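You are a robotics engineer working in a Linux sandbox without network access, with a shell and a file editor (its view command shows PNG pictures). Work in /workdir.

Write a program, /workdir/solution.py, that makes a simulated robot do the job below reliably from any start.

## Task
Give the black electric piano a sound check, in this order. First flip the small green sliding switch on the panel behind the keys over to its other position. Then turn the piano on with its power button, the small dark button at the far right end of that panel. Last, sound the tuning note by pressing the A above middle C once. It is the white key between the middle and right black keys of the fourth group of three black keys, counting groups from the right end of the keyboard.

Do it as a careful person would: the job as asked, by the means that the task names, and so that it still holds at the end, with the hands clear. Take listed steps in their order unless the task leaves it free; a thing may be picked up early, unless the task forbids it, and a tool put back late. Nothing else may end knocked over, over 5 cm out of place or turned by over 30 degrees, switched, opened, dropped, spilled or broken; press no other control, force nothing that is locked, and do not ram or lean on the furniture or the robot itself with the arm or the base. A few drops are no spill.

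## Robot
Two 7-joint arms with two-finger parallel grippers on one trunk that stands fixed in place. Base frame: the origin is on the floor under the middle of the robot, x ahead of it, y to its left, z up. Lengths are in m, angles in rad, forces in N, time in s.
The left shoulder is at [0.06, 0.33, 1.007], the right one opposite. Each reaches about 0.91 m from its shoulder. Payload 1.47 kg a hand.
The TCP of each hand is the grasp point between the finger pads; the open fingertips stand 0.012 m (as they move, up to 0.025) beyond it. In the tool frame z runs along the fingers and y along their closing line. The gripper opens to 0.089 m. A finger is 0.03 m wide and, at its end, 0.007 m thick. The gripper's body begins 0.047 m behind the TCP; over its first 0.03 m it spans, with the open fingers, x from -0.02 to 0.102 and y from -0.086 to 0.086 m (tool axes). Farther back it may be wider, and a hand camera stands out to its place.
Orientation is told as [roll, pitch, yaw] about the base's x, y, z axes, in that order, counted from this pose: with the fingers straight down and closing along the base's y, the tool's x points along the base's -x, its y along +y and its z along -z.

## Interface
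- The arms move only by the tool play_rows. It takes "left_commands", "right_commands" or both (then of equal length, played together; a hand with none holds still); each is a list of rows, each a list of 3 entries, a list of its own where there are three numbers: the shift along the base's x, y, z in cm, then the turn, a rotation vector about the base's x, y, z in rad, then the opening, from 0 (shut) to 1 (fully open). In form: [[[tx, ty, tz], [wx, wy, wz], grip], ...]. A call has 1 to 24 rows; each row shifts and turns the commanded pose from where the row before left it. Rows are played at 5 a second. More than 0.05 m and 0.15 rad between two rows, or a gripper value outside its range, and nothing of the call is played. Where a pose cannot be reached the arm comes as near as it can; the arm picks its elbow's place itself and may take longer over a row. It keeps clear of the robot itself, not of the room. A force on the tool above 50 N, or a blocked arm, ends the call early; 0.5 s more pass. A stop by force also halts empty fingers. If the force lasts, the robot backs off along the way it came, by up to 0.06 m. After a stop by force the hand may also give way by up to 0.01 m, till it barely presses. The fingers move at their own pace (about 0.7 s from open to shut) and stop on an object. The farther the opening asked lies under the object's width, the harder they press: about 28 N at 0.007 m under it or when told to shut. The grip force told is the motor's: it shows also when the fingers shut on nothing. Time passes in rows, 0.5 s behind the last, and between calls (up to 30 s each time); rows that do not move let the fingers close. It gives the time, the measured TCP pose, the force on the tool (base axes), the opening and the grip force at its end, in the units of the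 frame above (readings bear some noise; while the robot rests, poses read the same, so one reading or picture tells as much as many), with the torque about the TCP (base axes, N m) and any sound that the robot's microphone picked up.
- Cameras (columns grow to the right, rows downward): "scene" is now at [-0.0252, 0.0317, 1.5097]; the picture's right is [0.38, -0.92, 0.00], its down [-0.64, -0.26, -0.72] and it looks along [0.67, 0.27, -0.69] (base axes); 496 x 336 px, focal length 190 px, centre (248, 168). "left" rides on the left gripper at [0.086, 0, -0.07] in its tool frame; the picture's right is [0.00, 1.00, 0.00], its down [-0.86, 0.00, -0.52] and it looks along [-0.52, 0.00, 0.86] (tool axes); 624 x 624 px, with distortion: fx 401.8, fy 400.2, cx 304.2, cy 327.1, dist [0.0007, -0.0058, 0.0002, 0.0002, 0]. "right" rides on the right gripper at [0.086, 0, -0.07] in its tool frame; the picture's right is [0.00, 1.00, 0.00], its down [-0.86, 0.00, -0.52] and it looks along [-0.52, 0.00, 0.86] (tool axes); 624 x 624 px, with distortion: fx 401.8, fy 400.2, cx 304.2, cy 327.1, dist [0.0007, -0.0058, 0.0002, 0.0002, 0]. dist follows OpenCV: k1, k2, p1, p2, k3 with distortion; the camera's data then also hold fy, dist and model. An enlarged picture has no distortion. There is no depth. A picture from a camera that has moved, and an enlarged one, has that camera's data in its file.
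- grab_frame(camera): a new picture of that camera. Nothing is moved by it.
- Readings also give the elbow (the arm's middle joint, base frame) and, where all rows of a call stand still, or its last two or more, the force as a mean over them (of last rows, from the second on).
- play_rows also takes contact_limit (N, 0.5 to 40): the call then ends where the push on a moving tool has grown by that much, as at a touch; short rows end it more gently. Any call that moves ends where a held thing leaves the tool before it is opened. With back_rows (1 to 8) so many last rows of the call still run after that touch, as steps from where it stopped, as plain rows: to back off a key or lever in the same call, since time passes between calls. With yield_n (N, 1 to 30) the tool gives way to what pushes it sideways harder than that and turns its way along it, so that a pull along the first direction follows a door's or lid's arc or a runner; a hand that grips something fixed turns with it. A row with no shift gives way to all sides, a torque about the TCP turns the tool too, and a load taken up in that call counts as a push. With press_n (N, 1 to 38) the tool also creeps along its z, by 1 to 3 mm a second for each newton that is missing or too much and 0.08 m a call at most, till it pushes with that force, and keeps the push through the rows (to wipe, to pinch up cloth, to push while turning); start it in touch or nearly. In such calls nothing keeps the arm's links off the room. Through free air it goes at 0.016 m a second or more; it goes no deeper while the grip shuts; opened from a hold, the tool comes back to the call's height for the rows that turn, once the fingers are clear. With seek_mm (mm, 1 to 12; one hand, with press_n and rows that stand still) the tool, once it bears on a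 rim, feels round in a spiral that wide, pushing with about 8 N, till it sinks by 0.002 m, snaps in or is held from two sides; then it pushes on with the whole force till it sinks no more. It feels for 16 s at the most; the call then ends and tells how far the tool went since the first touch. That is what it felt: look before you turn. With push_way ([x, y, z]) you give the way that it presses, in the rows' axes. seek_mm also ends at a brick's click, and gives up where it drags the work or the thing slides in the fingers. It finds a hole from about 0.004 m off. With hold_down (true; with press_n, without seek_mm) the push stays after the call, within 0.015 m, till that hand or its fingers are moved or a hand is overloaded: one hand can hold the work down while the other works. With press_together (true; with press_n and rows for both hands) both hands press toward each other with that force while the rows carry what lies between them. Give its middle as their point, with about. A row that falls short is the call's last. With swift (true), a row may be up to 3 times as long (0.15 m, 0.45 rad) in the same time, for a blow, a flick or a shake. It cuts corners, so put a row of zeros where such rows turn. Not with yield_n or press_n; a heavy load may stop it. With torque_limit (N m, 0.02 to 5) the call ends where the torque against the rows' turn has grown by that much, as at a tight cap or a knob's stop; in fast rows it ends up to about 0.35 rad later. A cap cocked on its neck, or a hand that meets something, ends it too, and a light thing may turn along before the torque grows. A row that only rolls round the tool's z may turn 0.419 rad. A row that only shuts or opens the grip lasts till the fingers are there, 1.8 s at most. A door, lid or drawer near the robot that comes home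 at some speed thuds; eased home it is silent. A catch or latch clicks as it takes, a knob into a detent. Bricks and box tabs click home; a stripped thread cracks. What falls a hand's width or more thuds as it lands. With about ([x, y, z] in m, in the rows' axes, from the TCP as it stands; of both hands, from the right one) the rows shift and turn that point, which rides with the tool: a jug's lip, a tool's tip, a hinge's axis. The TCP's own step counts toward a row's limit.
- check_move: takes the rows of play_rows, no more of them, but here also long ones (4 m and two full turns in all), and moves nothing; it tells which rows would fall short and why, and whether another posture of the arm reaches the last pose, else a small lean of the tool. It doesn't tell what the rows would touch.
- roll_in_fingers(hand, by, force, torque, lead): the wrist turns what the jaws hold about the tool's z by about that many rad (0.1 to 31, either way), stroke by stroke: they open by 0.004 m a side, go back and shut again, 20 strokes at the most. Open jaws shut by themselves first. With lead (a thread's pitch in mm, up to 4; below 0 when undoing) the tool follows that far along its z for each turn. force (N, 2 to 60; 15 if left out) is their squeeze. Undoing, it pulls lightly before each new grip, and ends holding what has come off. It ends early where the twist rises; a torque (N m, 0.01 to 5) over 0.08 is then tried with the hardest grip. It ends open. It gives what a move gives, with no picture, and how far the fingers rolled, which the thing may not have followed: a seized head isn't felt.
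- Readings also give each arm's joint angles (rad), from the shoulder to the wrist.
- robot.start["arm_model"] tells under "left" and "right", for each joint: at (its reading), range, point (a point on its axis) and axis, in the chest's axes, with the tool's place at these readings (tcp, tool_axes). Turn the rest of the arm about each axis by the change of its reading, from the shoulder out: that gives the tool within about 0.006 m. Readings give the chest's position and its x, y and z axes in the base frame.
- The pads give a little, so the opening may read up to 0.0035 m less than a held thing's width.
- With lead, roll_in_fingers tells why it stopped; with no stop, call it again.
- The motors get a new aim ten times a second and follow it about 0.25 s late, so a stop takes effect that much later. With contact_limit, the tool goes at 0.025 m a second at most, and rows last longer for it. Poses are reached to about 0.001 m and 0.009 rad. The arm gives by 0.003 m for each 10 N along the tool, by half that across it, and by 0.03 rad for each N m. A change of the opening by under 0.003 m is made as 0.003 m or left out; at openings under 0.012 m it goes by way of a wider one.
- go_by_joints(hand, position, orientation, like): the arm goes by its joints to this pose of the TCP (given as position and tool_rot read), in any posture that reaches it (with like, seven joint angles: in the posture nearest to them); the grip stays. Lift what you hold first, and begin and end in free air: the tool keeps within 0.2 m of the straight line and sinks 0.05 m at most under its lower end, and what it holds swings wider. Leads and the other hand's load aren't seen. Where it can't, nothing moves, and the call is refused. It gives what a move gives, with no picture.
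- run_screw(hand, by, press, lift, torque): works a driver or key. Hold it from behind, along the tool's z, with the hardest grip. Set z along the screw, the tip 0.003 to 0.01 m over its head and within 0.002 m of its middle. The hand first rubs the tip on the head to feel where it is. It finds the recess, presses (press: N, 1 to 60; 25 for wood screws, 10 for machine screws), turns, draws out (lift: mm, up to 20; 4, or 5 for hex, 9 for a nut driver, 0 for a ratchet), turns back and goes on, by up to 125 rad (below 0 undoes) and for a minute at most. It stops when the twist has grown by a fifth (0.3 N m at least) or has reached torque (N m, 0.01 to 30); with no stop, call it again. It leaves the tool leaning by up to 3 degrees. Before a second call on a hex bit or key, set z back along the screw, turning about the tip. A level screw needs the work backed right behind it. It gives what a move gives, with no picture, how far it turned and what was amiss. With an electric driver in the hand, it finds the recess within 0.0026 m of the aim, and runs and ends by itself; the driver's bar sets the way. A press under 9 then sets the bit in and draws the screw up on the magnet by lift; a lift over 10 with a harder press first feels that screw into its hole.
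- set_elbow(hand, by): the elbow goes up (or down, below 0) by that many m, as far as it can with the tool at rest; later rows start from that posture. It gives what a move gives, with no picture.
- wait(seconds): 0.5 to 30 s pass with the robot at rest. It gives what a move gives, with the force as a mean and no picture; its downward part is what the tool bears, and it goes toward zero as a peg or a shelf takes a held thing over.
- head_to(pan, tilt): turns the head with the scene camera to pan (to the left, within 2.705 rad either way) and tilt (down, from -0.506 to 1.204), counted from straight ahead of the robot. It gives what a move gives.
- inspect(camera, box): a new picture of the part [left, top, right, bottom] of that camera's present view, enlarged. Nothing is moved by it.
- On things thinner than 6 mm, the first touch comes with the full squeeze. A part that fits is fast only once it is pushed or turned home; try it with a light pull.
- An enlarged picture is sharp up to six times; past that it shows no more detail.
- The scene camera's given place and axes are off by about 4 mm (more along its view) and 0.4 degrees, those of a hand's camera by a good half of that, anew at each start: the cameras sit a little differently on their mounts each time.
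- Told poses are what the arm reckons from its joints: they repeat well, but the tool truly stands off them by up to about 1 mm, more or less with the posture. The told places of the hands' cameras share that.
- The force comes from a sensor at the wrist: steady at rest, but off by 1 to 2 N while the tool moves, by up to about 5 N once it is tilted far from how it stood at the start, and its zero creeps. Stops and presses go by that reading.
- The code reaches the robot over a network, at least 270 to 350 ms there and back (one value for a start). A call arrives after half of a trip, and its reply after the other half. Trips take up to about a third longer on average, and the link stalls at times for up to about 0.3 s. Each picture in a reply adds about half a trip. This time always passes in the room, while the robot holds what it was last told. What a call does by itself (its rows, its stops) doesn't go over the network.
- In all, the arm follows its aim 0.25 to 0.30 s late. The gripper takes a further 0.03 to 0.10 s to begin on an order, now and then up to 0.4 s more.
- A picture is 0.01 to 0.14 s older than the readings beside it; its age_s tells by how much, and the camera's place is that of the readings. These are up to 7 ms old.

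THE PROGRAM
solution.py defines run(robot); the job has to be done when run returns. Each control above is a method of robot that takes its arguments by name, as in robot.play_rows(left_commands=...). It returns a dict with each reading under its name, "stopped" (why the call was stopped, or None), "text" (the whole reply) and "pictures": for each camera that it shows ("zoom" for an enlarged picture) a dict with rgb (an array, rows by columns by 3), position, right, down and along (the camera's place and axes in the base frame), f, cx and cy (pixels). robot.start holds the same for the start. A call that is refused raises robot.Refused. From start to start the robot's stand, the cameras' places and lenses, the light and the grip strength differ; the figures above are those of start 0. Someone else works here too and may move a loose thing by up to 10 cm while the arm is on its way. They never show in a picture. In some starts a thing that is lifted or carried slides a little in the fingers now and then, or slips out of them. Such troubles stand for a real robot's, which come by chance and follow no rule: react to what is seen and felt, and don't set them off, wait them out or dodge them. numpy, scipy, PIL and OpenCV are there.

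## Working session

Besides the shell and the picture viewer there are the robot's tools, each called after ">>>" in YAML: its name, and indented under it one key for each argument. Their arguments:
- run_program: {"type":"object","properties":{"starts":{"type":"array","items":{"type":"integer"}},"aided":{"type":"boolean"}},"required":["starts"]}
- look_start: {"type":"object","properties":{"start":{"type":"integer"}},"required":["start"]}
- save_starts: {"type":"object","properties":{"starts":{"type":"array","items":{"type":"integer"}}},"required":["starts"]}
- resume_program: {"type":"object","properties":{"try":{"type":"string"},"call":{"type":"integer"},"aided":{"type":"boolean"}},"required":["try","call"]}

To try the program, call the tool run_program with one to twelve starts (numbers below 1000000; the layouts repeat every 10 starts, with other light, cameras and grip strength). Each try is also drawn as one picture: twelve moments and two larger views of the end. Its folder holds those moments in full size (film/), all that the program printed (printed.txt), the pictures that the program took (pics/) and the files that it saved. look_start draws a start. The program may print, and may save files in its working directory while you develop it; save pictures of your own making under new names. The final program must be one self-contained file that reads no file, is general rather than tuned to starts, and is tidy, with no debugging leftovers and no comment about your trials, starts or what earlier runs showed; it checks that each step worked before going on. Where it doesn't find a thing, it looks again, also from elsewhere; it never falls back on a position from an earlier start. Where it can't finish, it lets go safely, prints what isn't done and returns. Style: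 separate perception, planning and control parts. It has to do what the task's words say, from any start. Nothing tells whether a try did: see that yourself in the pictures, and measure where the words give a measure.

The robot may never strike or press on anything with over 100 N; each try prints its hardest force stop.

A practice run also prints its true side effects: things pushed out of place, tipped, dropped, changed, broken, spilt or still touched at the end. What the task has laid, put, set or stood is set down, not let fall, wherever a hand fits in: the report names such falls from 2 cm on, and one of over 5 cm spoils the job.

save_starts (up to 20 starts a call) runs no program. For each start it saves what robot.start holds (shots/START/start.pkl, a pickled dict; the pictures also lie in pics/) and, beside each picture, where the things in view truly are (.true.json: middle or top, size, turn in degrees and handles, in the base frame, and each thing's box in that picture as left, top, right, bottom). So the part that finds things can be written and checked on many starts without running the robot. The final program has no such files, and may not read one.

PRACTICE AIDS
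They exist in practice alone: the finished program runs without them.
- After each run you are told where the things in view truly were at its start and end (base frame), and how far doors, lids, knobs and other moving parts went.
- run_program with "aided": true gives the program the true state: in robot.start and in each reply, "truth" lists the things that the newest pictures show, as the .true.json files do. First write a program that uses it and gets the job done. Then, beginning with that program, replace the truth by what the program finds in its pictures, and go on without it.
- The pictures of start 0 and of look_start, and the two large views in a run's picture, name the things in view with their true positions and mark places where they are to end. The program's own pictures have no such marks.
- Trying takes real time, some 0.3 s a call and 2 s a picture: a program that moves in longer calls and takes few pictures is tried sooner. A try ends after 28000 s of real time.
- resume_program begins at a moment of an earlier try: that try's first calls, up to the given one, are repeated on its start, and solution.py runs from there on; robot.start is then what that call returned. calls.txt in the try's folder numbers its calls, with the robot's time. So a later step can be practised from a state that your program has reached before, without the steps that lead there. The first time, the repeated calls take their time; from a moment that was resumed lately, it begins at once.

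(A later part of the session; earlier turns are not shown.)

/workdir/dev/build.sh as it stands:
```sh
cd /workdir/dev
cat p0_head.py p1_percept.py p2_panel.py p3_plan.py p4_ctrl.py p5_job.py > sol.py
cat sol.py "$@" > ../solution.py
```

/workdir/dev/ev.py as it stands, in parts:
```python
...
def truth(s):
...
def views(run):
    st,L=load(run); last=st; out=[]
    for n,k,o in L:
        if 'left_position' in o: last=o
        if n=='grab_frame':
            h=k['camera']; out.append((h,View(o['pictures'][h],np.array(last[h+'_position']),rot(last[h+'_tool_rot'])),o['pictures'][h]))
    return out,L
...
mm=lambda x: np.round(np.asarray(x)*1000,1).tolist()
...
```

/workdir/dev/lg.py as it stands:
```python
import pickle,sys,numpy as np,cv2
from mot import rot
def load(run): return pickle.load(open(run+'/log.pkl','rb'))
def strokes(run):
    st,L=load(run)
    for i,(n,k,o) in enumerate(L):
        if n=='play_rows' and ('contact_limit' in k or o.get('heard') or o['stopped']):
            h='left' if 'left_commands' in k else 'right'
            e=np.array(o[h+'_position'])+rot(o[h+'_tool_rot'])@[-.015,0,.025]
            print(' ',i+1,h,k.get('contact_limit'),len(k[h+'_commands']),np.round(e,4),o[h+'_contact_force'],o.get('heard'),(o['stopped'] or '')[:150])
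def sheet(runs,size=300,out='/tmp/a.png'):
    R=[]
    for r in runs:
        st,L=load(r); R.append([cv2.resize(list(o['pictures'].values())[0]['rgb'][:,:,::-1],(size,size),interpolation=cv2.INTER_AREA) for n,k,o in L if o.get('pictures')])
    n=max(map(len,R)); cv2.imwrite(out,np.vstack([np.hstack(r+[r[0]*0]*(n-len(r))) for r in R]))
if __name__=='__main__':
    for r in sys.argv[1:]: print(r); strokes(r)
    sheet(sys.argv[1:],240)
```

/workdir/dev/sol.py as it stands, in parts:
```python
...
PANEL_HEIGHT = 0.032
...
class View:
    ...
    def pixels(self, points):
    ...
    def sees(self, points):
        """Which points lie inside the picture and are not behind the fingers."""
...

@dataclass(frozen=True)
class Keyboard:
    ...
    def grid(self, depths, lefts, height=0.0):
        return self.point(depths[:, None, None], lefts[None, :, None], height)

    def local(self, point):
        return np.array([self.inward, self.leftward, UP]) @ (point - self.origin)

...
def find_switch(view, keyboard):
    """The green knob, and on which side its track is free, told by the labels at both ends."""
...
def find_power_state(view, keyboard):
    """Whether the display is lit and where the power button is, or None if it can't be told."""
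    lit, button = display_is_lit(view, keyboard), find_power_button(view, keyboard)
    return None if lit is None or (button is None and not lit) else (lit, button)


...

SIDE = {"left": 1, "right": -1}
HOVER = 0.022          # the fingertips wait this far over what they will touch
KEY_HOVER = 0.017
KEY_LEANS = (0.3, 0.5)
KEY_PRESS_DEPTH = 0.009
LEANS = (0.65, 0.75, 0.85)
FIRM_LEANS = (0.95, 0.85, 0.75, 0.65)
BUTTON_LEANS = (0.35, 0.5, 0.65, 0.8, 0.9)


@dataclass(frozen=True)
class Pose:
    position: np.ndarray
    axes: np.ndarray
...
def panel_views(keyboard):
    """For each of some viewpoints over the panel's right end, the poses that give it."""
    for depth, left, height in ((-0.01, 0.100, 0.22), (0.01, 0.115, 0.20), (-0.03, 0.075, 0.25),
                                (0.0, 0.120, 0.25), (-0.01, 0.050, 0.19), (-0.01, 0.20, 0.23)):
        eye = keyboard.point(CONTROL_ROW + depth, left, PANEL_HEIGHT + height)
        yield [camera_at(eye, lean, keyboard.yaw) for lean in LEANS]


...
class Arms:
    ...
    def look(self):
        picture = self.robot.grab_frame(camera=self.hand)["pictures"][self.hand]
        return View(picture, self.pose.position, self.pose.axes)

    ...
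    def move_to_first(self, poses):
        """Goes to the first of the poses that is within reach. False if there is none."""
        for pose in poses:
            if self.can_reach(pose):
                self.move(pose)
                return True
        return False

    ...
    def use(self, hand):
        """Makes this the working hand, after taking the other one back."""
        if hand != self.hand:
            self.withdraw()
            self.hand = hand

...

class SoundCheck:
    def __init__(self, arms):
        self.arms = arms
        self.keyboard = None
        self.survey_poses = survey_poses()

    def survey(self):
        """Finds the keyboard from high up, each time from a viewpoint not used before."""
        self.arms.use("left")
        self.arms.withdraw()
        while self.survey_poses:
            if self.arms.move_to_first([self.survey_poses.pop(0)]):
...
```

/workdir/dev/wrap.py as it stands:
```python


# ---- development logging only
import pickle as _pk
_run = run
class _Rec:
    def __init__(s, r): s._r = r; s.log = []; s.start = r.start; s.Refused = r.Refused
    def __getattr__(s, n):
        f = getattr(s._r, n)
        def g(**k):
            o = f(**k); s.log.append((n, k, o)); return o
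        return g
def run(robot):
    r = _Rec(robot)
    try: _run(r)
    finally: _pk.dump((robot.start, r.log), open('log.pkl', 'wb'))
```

>>> run_program:
  starts: [46,41]
  aided: true

```text
start 46: the program ran to its end; ended at 124 s after 96 calls; force stops 0; side effects: none; picture: runs/013_start46/film.png
truly, at the start (base frame, m): piano mode switch middle [0.684, 0.162, 0.867], slid to 0.0 (shut 0.0, open 0.012); piano power button middle [0.691, 0.012, 0.864], slid to -0.0 (shut 0.0, open 0.002); piano a four key middle [0.522, 0.522, 0.82], turned to -0.0 degrees (shut 0.0, open 2.0)
truly, at the end (base frame, m): piano mode switch middle [0.684, 0.162, 0.867], slid to 0.0 (shut 0.0, open 0.012); piano power button middle [0.691, 0.012, 0.864], slid to -0.0 (shut 0.0, open 0.002); piano a four key middle [0.522, 0.522, 0.82], turned to -0.0 degrees (shut 0.0, open 2.0); piano a five key middle [0.534, 0.358, 0.82], turned to -0.0 degrees (shut 0.0, open 2.0); piano g five key middle [0.533, 0.381, 0.82], turned to -0.0 degrees (shut 0.0, open 2.0); piano b five key middle [0.544, 0.333, 0.82], turned to -0.0 degrees (shut 0.0, open 2.0); piano f five key middle [0.539, 0.407, 0.82], turned to -0.0 degrees (shut 0.0, open 2.0); piano c six key middle [0.546, 0.313, 0.82], turned to -0.0 degrees (shut 0.0, open 2.0); piano d six key middle [0.54, 0.287, 0.82], turned to -0.0 degrees (shut 0.0, open 2.0); piano e five key middle [0.537, 0.427, 0.82], turned to -0.0 degrees (shut 0.0, open 2.0); piano d five key middle [0.527, 0.451, 0.82], turned to -0.0 degrees (shut 0.0, open 2.0); piano g sharp five key middle [0.573, 0.372, 0.827], turned to -0.0 degrees (shut 0.0, open 2.0); piano a sharp five key middle [0.575, 0.349, 0.827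], turned to -0.0 degrees (shut 0.0, open 2.0); piano f sharp five key middle [0.571, 0.396, 0.827], turned to -0.0 degrees (shut 0.0, open 2.0); piano e six key middle [0.55, 0.263, 0.82], turned to -0.0 degrees (shut 0.0, open 2.0); piano c sharp six key middle [0.578, 0.302, 0.827], turned to -0.0 degrees (shut 0.0, open 2.0)
truly, parts that move: piano mode switch slides from 0 (shut) to 12 (open) mm: 0 at the start, 0 to 0 on the way, 0 at the end; piano power button slides from 0 (shut) to 2 (open) mm: -0 at the start, -0 to -0 on the way, -0 at the end; piano a four key turns from 0 (shut) to 2 (open) degrees: -0 at the start, -0 to -0 on the way, -0 at the end; piano a five key turns from 0 (shut) to 2 (open) degrees: -0 at the start, -0 to -0 on the way, -0 at the end; piano g five key turns from 0 (shut) to 2 (open) degrees: -0 at the start, -0 to -0 on the way, -0 at the end; piano b five key turns from 0 (shut) to 2 (open) degrees: -0 at the start, -0 to -0 on the way, -0 at the end; piano f five key turns from 0 (shut) to 2 (open) degrees: -0 at the start, -0 to -0 on the way, -0 at the end; piano c six key turns from 0 (shut) to 2 (open) degrees: -0 at the start, -0 to -0 on the way, -0 at the end
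Not done: flip the green switch, turn the piano on, sound the A above middle C (the green switch was not found).
1d -d 1d -d 1- 1- 1d -d 1d -d 1- -- 1d -d 1d -d 1- 1- 1d -d 1d -d 1- --

start 41: the program ran to its end; ended at 129 s after 99 calls; force stops 0; side effects: none; picture: runs/013_start41/film.png
truly, at the start (base frame, m): piano mode switch middle [0.792, 0.085, 0.867], slid to 0.0 (shut 0.0, open 0.012); piano power button middle [0.783, -0.065, 0.864], slid to -0.0 (shut 0.0, open 0.002); piano a four key middle [0.67, 0.46, 0.82], turned to -0.0 degrees (shut 0.0, open 2.0); piano a seven key middle [0.653, -0.033, 0.82], turned to -0.0 degrees (shut 0.0, open 2.0); piano b seven key middle [0.66, -0.058, 0.82], turned to -0.0 degrees (shut 0.0, open 2.0); piano a five key middle [0.665, 0.296, 0.82], turned to -0.0 degrees (shut 0.0, open 2.0)
truly, at the end (base frame, m): piano mode switch middle [0.792, 0.085, 0.867], slid to 0.0 (shut 0.0, open 0.012); piano power button middle [0.783, -0.065, 0.864], slid to -0.0 (shut 0.0, open 0.002); piano a four key middle [0.67, 0.46, 0.82], turned to -0.0 degrees (shut 0.0, open 2.0)
truly, parts that move: piano mode switch slides from 0 (shut) to 12 (open) mm: 0 at the start, 0 to 0 on the way, 0 at the end; piano power button slides from 0 (shut) to 2 (open) mm: -0 at the start, -0 to -0 on the way, -0 at the end; piano a four key turns from 0 (shut) to 2 (open) degrees: -0 at the start, -0 to -0 on the way, -0 at the end; piano a seven key turns from 0 (shut) to 2 (open) degrees: -0 at the start, -0 to -0 on the way, -0 at the end; piano b seven key turns from 0 (shut) to 2 (open) degrees: -0 at the start, -0 to -0 on the way, -0 at the end; piano a five key turns from 0 (shut)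 to 2 (open) degrees: -0 at the start, -0 to -0 on the way, -0 at the end; piano volume dial turns from 0 (shut) to 180 (open) degrees: 90 at the start, 90 to 90 on the way, 90 at the end; piano d sharp seven key turns from 0 (shut) to 2 (open) degrees: -0 at the start, -0 to -0 on the way, -0 at the end
Not done: flip the green switch, turn the piano on, sound the A above middle C (the green switch was not found).
1d 1d 1d -d 1- 1- 1d -d 1d -d 1- 1d -d 1d -d 1- 1- 1d 1d 1d -d 1-
```

```bash
cd /workdir/dev; python - <<'EOF'
from ev import *
tr=truth(46); V,L=views('../runs/013_start46'); tiles=[]
for h,v,_ in V[1:13]:
    im=v.rgb.astype(np.uint8).copy()
    pts=tr.grid(np.arange(.16,.245,.004),np.arange(.13,.19,.004),PANEL_HEIGHT)
    ok=v.sees(pts); px=v.pixels(pts)
    for q,o in zip(px.reshape(-1,2),ok.ravel()):
        if not o: cv2.circle(im,tuple(int(round(x)) for x in q),1,(255,0,0),-1)
    cv2.putText(im,f"{h} {mm(tr.local(v.position))} {find_switch(v,tr) is not None}",(5,20),0,.6,(255,255,0),2)
    tiles.append(im[:560])
cv2.imwrite('pv.png',cv2.resize(np.vstack([np.hstack(tiles[:3]),np.hstack(tiles[3:6])]),None,fx=.85,fy=.85,interpolation=cv2.INTER_AREA)[...,::-1])
EOF
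```

```text
(no output)
```

View /workdir/dev/pv.png

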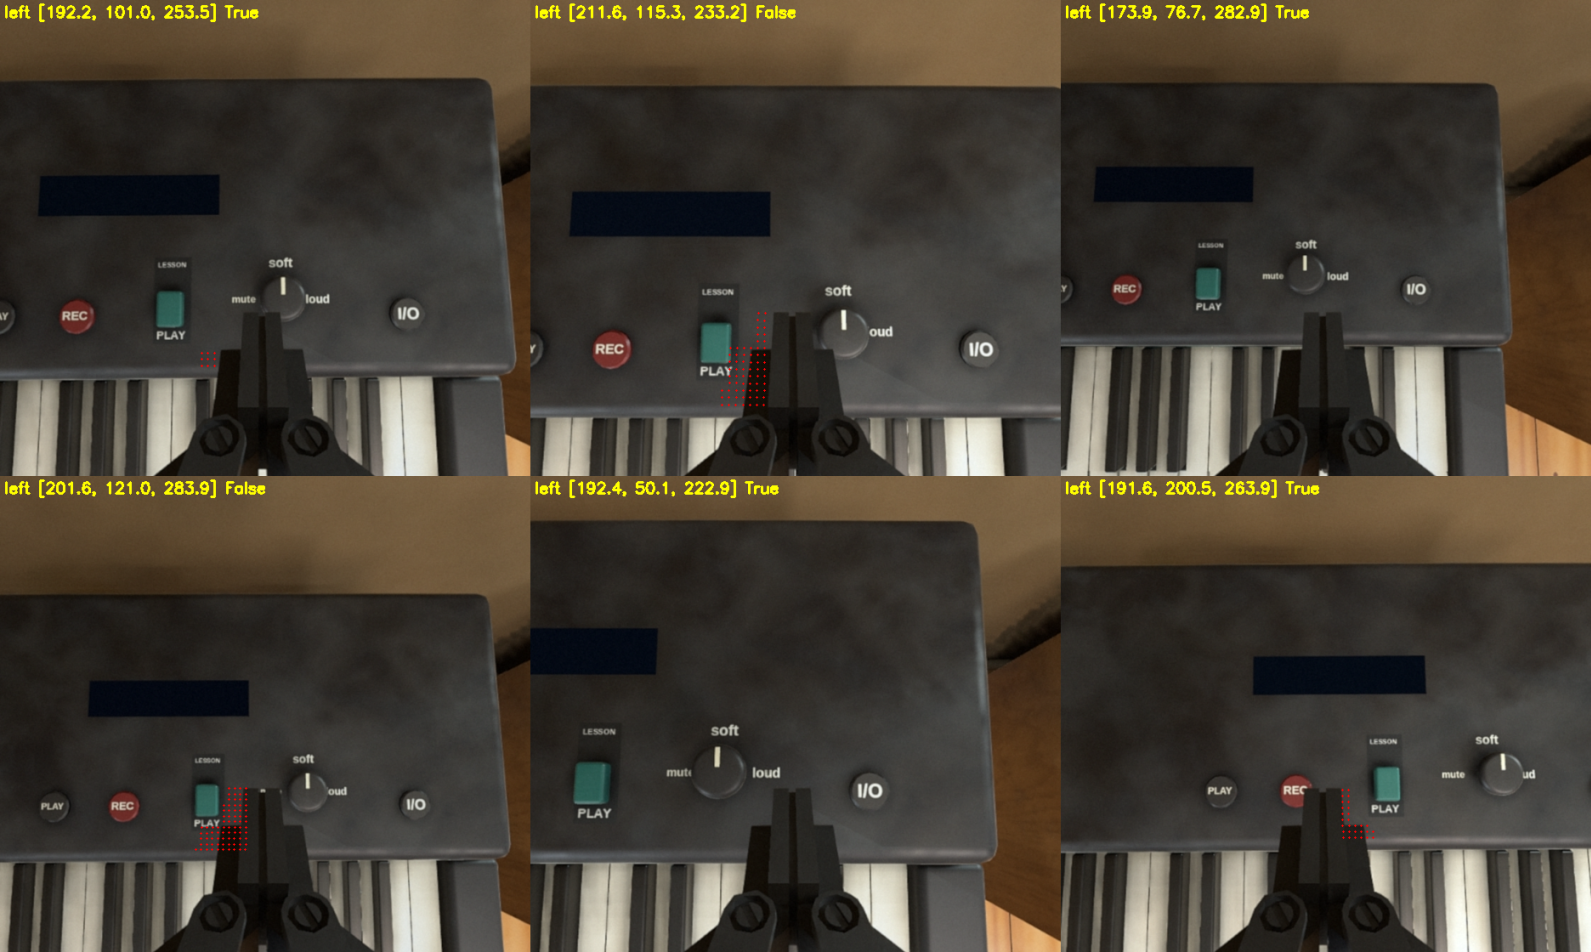

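```bash
cd /workdir/dev; python - <<'EOF'
s=open('p3_plan.py').read()
old='''    for depth, left, height in ((-0.01, 0.100, 0.22), (0.01, 0.115, 0.20), (-0.03, 0.075, 0.25),
                                (0.0, 0.120, 0.25), (-0.01, 0.050, 0.19), (-0.01, 0.20, 0.23)):
'''
new='''    for depth, left, height in ((-0.01, 0.100, 0.22), (-0.03, 0.110, 0.20), (-0.03, 0.075, 0.25),
                                (-0.05, 0.120, 0.23), (-0.01, 0.050, 0.19), (-0.04, 0.210, 0.22)):
'''
assert old in s
open('p3_plan.py','w').write(s.replace(old,new))
EOF
cat > x_views.py <<'EOF'


# ---- experiment: every viewpoint in both states
def _tour(self):
    if self.keyboard is None: self.survey()
    out = []
    for hand in ('left', 'right'):
        self.arms.use(hand)
        for poses in panel_views(self.keyboard):
            if not self.arms.move_to_first(poses): out.append('..'); continue
            v = self.arms.look(); s, p = find_switch(v, self.keyboard), find_power_state(v, self.keyboard)
            out.append(('_' if s is None else '+' if s.free_way > 0 else '-') + ('_' if p is None else 'L' if p[0] else 'd'))
        out.append('|')
    print(*out)
_flip = SoundCheck.flip_switch
def _f(self): _tour(self); _flip(self)
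SoundCheck.flip_switch = _f
SoundCheck.sound_tuning_note = _tour
EOF
sh build.sh x_views.py wrap.py; awk 'length>100{print FILENAME":"FNR": "length}' sol.py
```

```text
(no output)
```

>>> run_program:
  starts: [41,44]
  aided: true

```text
start 41: the program ran to its end; ended at 163 s after 118 calls; force stops 0; side effects: none; picture: runs/014_start41/film.png
truly, at the start (base frame, m): piano mode switch middle [0.792, 0.085, 0.867], slid to 0.0 (shut 0.0, open 0.012); piano power button middle [0.783, -0.065, 0.864], slid to -0.0 (shut 0.0, open 0.002); piano a four key middle [0.67, 0.46, 0.82], turned to -0.0 degrees (shut 0.0, open 2.0); piano a seven key middle [0.653, -0.033, 0.82], turned to -0.0 degrees (shut 0.0, open 2.0); piano b seven key middle [0.66, -0.058, 0.82], turned to -0.0 degrees (shut 0.0, open 2.0); piano a five key middle [0.665, 0.296, 0.82], turned to -0.0 degrees (shut 0.0, open 2.0)
truly, at the end (base frame, m): piano mode switch middle [0.804, 0.084, 0.867], slid to 0.012 (shut 0.0, open 0.012); piano a four key middle [0.67, 0.46, 0.82], turned to -0.0 degrees (shut 0.0, open 2.0)
truly, parts that move: piano mode switch slides from 0 (shut) to 12 (open) mm: 0 at the start, 0 to 12 on the way, 12 at the end; piano power button slides from 0 (shut) to 2 (open) mm: -0 at the start, -0 to 1.8 on the way, -0 at the end; piano a four key turns from 0 (shut) to 2 (open) degrees: -0 at the start, -0 to -0 on the way, -0 at the end; piano a seven key turns from 0 (shut) to 2 (open) degrees: -0 at the start, -0 to -0 on the way, -0 at the end; piano b seven key turns from 0 (shut) to 2 (open) degrees: -0 at the start, -0 to -0 on the way, -0 at the end; piano a five key turns from 0 (shut) to 2 (open) degrees: -0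 at the start, -0 to -0 on the way, -0 at the end; piano volume dial turns from 0 (shut) to 180 (open) degrees: 90 at the start, 90 to 90 on the way, 90 at the end; piano d sharp seven key turns from 0 (shut) to 2 (open) degrees: -0 at the start, -0 to -0 on the way, -0 at the end
+d +d +d +d +_ +_ | +d +d +d +d +_ .. |
-L -L -L -L -L -L | -L -L -L -L -L .. |
The sound check is done.

start 44: the program ran to its end; ended at 164 s after 116 calls; force stops 0; side effects: none; picture: runs/014_start44/film.png
truly, at the start (base frame, m): piano mode switch middle [0.794, 0.027, 0.867], slid to 0.0 (shut 0.0, open 0.012); piano power button middle [0.778, -0.123, 0.864], slid to -0.0 (shut 0.0, open 0.002); piano a four key middle [0.689, 0.407, 0.82], turned to -0.0 degrees (shut 0.0, open 2.0)
truly, at the end (base frame, m): piano mode switch middle [0.806, 0.026, 0.867], slid to 0.012 (shut 0.0, open 0.012); piano a four key middle [0.689, 0.407, 0.82], turned to -0.0 degrees (shut 0.0, open 2.0)
truly, parts that move: piano mode switch slides from 0 (shut) to 12 (open) mm: 0 at the start, 0 to 12 on the way, 12 at the end; piano power button slides from 0 (shut) to 2 (open) mm: -0 at the start, -0 to 1.6 on the way, -0 at the end; piano a four key turns from 0 (shut) to 2 (open) degrees: -0 at the start, -0 to -0 on the way, -0 at the end; piano volume dial turns from 0 (shut) to 180 (open) degrees: 90 at the start, 90 to 90 on the way, 90 at the end; piano d sharp seven key turns from 0 (shut) to 2 (open) degrees: -0 at the start, -0 to -0 on the way, -0 at the end; piano record button slides from 0 (shut) to 2 (open) mm: -0 at the start, -0 to -0 on the way, -0 at the end; piano f sharp seven key turns from 0 (shut) to 2 (open) degrees: -0 at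 the start, -0 to -0 on the way, -0 at the end; piano c sharp seven key turns from 0 (shut) to 2 (open) degrees: -0 at the start, -0 to -0 on the way, -0 at the end
+d +d +d +d +_ +_ | +d +d +d +d +_ +_ |
-L -L -L -L -L -L | -L -L -L -L -L -L |
The sound check is done.
```

```bash
cd /workdir/dev; python - <<'EOF'
s=open('p3_plan.py').read()
old=s[s.index('SIDE = '):s.index('@dataclass')]
new='''SIDE = {"left": 1, "right": -1}
HOVER = 0.022              # the fingertips wait this far over what they will touch
KEY_HOVER = 0.017
KEY_PRESS_DEPTH = 0.009    # where the fingertips' near edge lands on a white key

# How far the fingers lean ahead, in order of preference. More lean gives more reach.
LEANS = (0.65, 0.75, 0.85)
FIRM_LEANS = (0.95, 0.85, 0.75, 0.65)
BUTTON_LEANS = (0.35, 0.5, 0.65, 0.8, 0.9)
KEY_LEANS = (0.3, 0.5)


'''
open('p3_plan.py','w').write(s.replace(old,new))
s=open('p5_job.py').read()
s=s.replace('''class SoundCheck:
    def __init__''','''class SoundCheck:
    """The three steps. Each one looks, acts and checks, and raises Trouble if it cannot succeed."""

    def __init__''')
open('p5_job.py','w').write(s)
EOF
sh build.sh wrap.py; awk 'length>100{print FILENAME":"FNR": "length}' sol.py; python -c "import sol"; sed -n '/^TOUCH_FORCE/,/def centre_on_key/p' sol.py
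```

```text
TOUCH_FORCE = 4.0
PUSH_FORCES = (10.0, 20.0, 35.0)   # the gentlest first
KEY_FORCES = (10.0, 20.0)


class SoundCheck:
    """The three steps. Each one looks, acts and checks, and raises Trouble if it cannot succeed."""

    def __init__(self, arms):
        self.arms = arms
        self.keyboard = None
        self.survey_poses = survey_poses()

    def survey(self):
        """Finds the keyboard from high up, each time from a viewpoint not used before."""
        self.arms.use("left")
        self.arms.withdraw()
        while self.survey_poses:
            if self.arms.move_to_first([self.survey_poses.pop(0)]):
                self.keyboard = find_keyboard(self.arms.look())
                if self.keyboard:
                    return
        raise Trouble("the keyboard's right end was not found")

    def look_for(self, what, near, viewpoints, find):
        """Looks from one viewpoint after another, first with the hand nearest to the spot `near`.

        If none of them shows the thing, the keyboard is found anew and they are tried again.
        """
        for survey_anew in (self.keyboard is None, True):
            if survey_anew:
                self.survey()
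            for hand in self.arms.nearest_first(self.keyboard.point(*near)):
                self.arms.use(hand)
                for poses in viewpoints(self.keyboard):
                    if self.arms.move_to_first(poses):
                        found = find(self.arms.look(), self.keyboard)
                        if found is not None:
                            return found
        raise Trouble(f"{what} was not found")

    def approach(self, what, poses):
        if not self.arms.move_to_first(poses):
            raise Trouble(f"{what} is out of reach")

    def look_at_switch(self):
        return self.look_for("the green switch", (CONTROL_ROW, OCTAVE), panel_views, find_switch)

    def push_knob(self, switch, force):
        """Feels for the panel beside the knob, then pushes the knob just clear of the panel."""
        arms, way = self.arms, switch.free_way * self.keyboard.inward
        firm = force > PUSH_FORCES[0]
        arms.use(arms.nearest_first(self.keyboard.point(switch.depth, switch.left))[0])
        self.approach("the switch", switch_approaches(self.keyboard, switch, firm))
        if arms.stroke(-UP, HOVER + 0.015, TOUCH_FORCE).met_resistance:
            arms.play([row(0.0015 * UP)])
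            arms.stroke(way, SWITCH_TRAVEL + 0.014, force)
        arms.lift(0.03)

    def flip_switch(self):
        switch = at_first = self.look_at_switch()
        for force in PUSH_FORCES:
            self.push_knob(switch, force)
            switch = self.look_at_switch()
            if switch.free_way != at_first.free_way:
                return
        raise Trouble("the switch does not go over")

    def look_at_power(self):
        return self.look_for("the power button or the display", (CONTROL_ROW, 0.0),
                             panel_views, find_power_state)

    def power_on(self):
        arms = self.arms
        lit, button = self.look_at_power()
        for force in PUSH_FORCES:
            if lit:
                break
            arms.use(arms.nearest_first(button)[0])
            self.approach("the power button", button_approaches(button, arms.shoulders[arms.hand]))
            arms.stroke(-UP, HOVER + 0.014, force)
            arms.lift(0.05)
            lit, button = self.look_at_power()
        if not lit:
            raise Trouble("the display stays dark")

    def centre_on_key(self, key_left):
```

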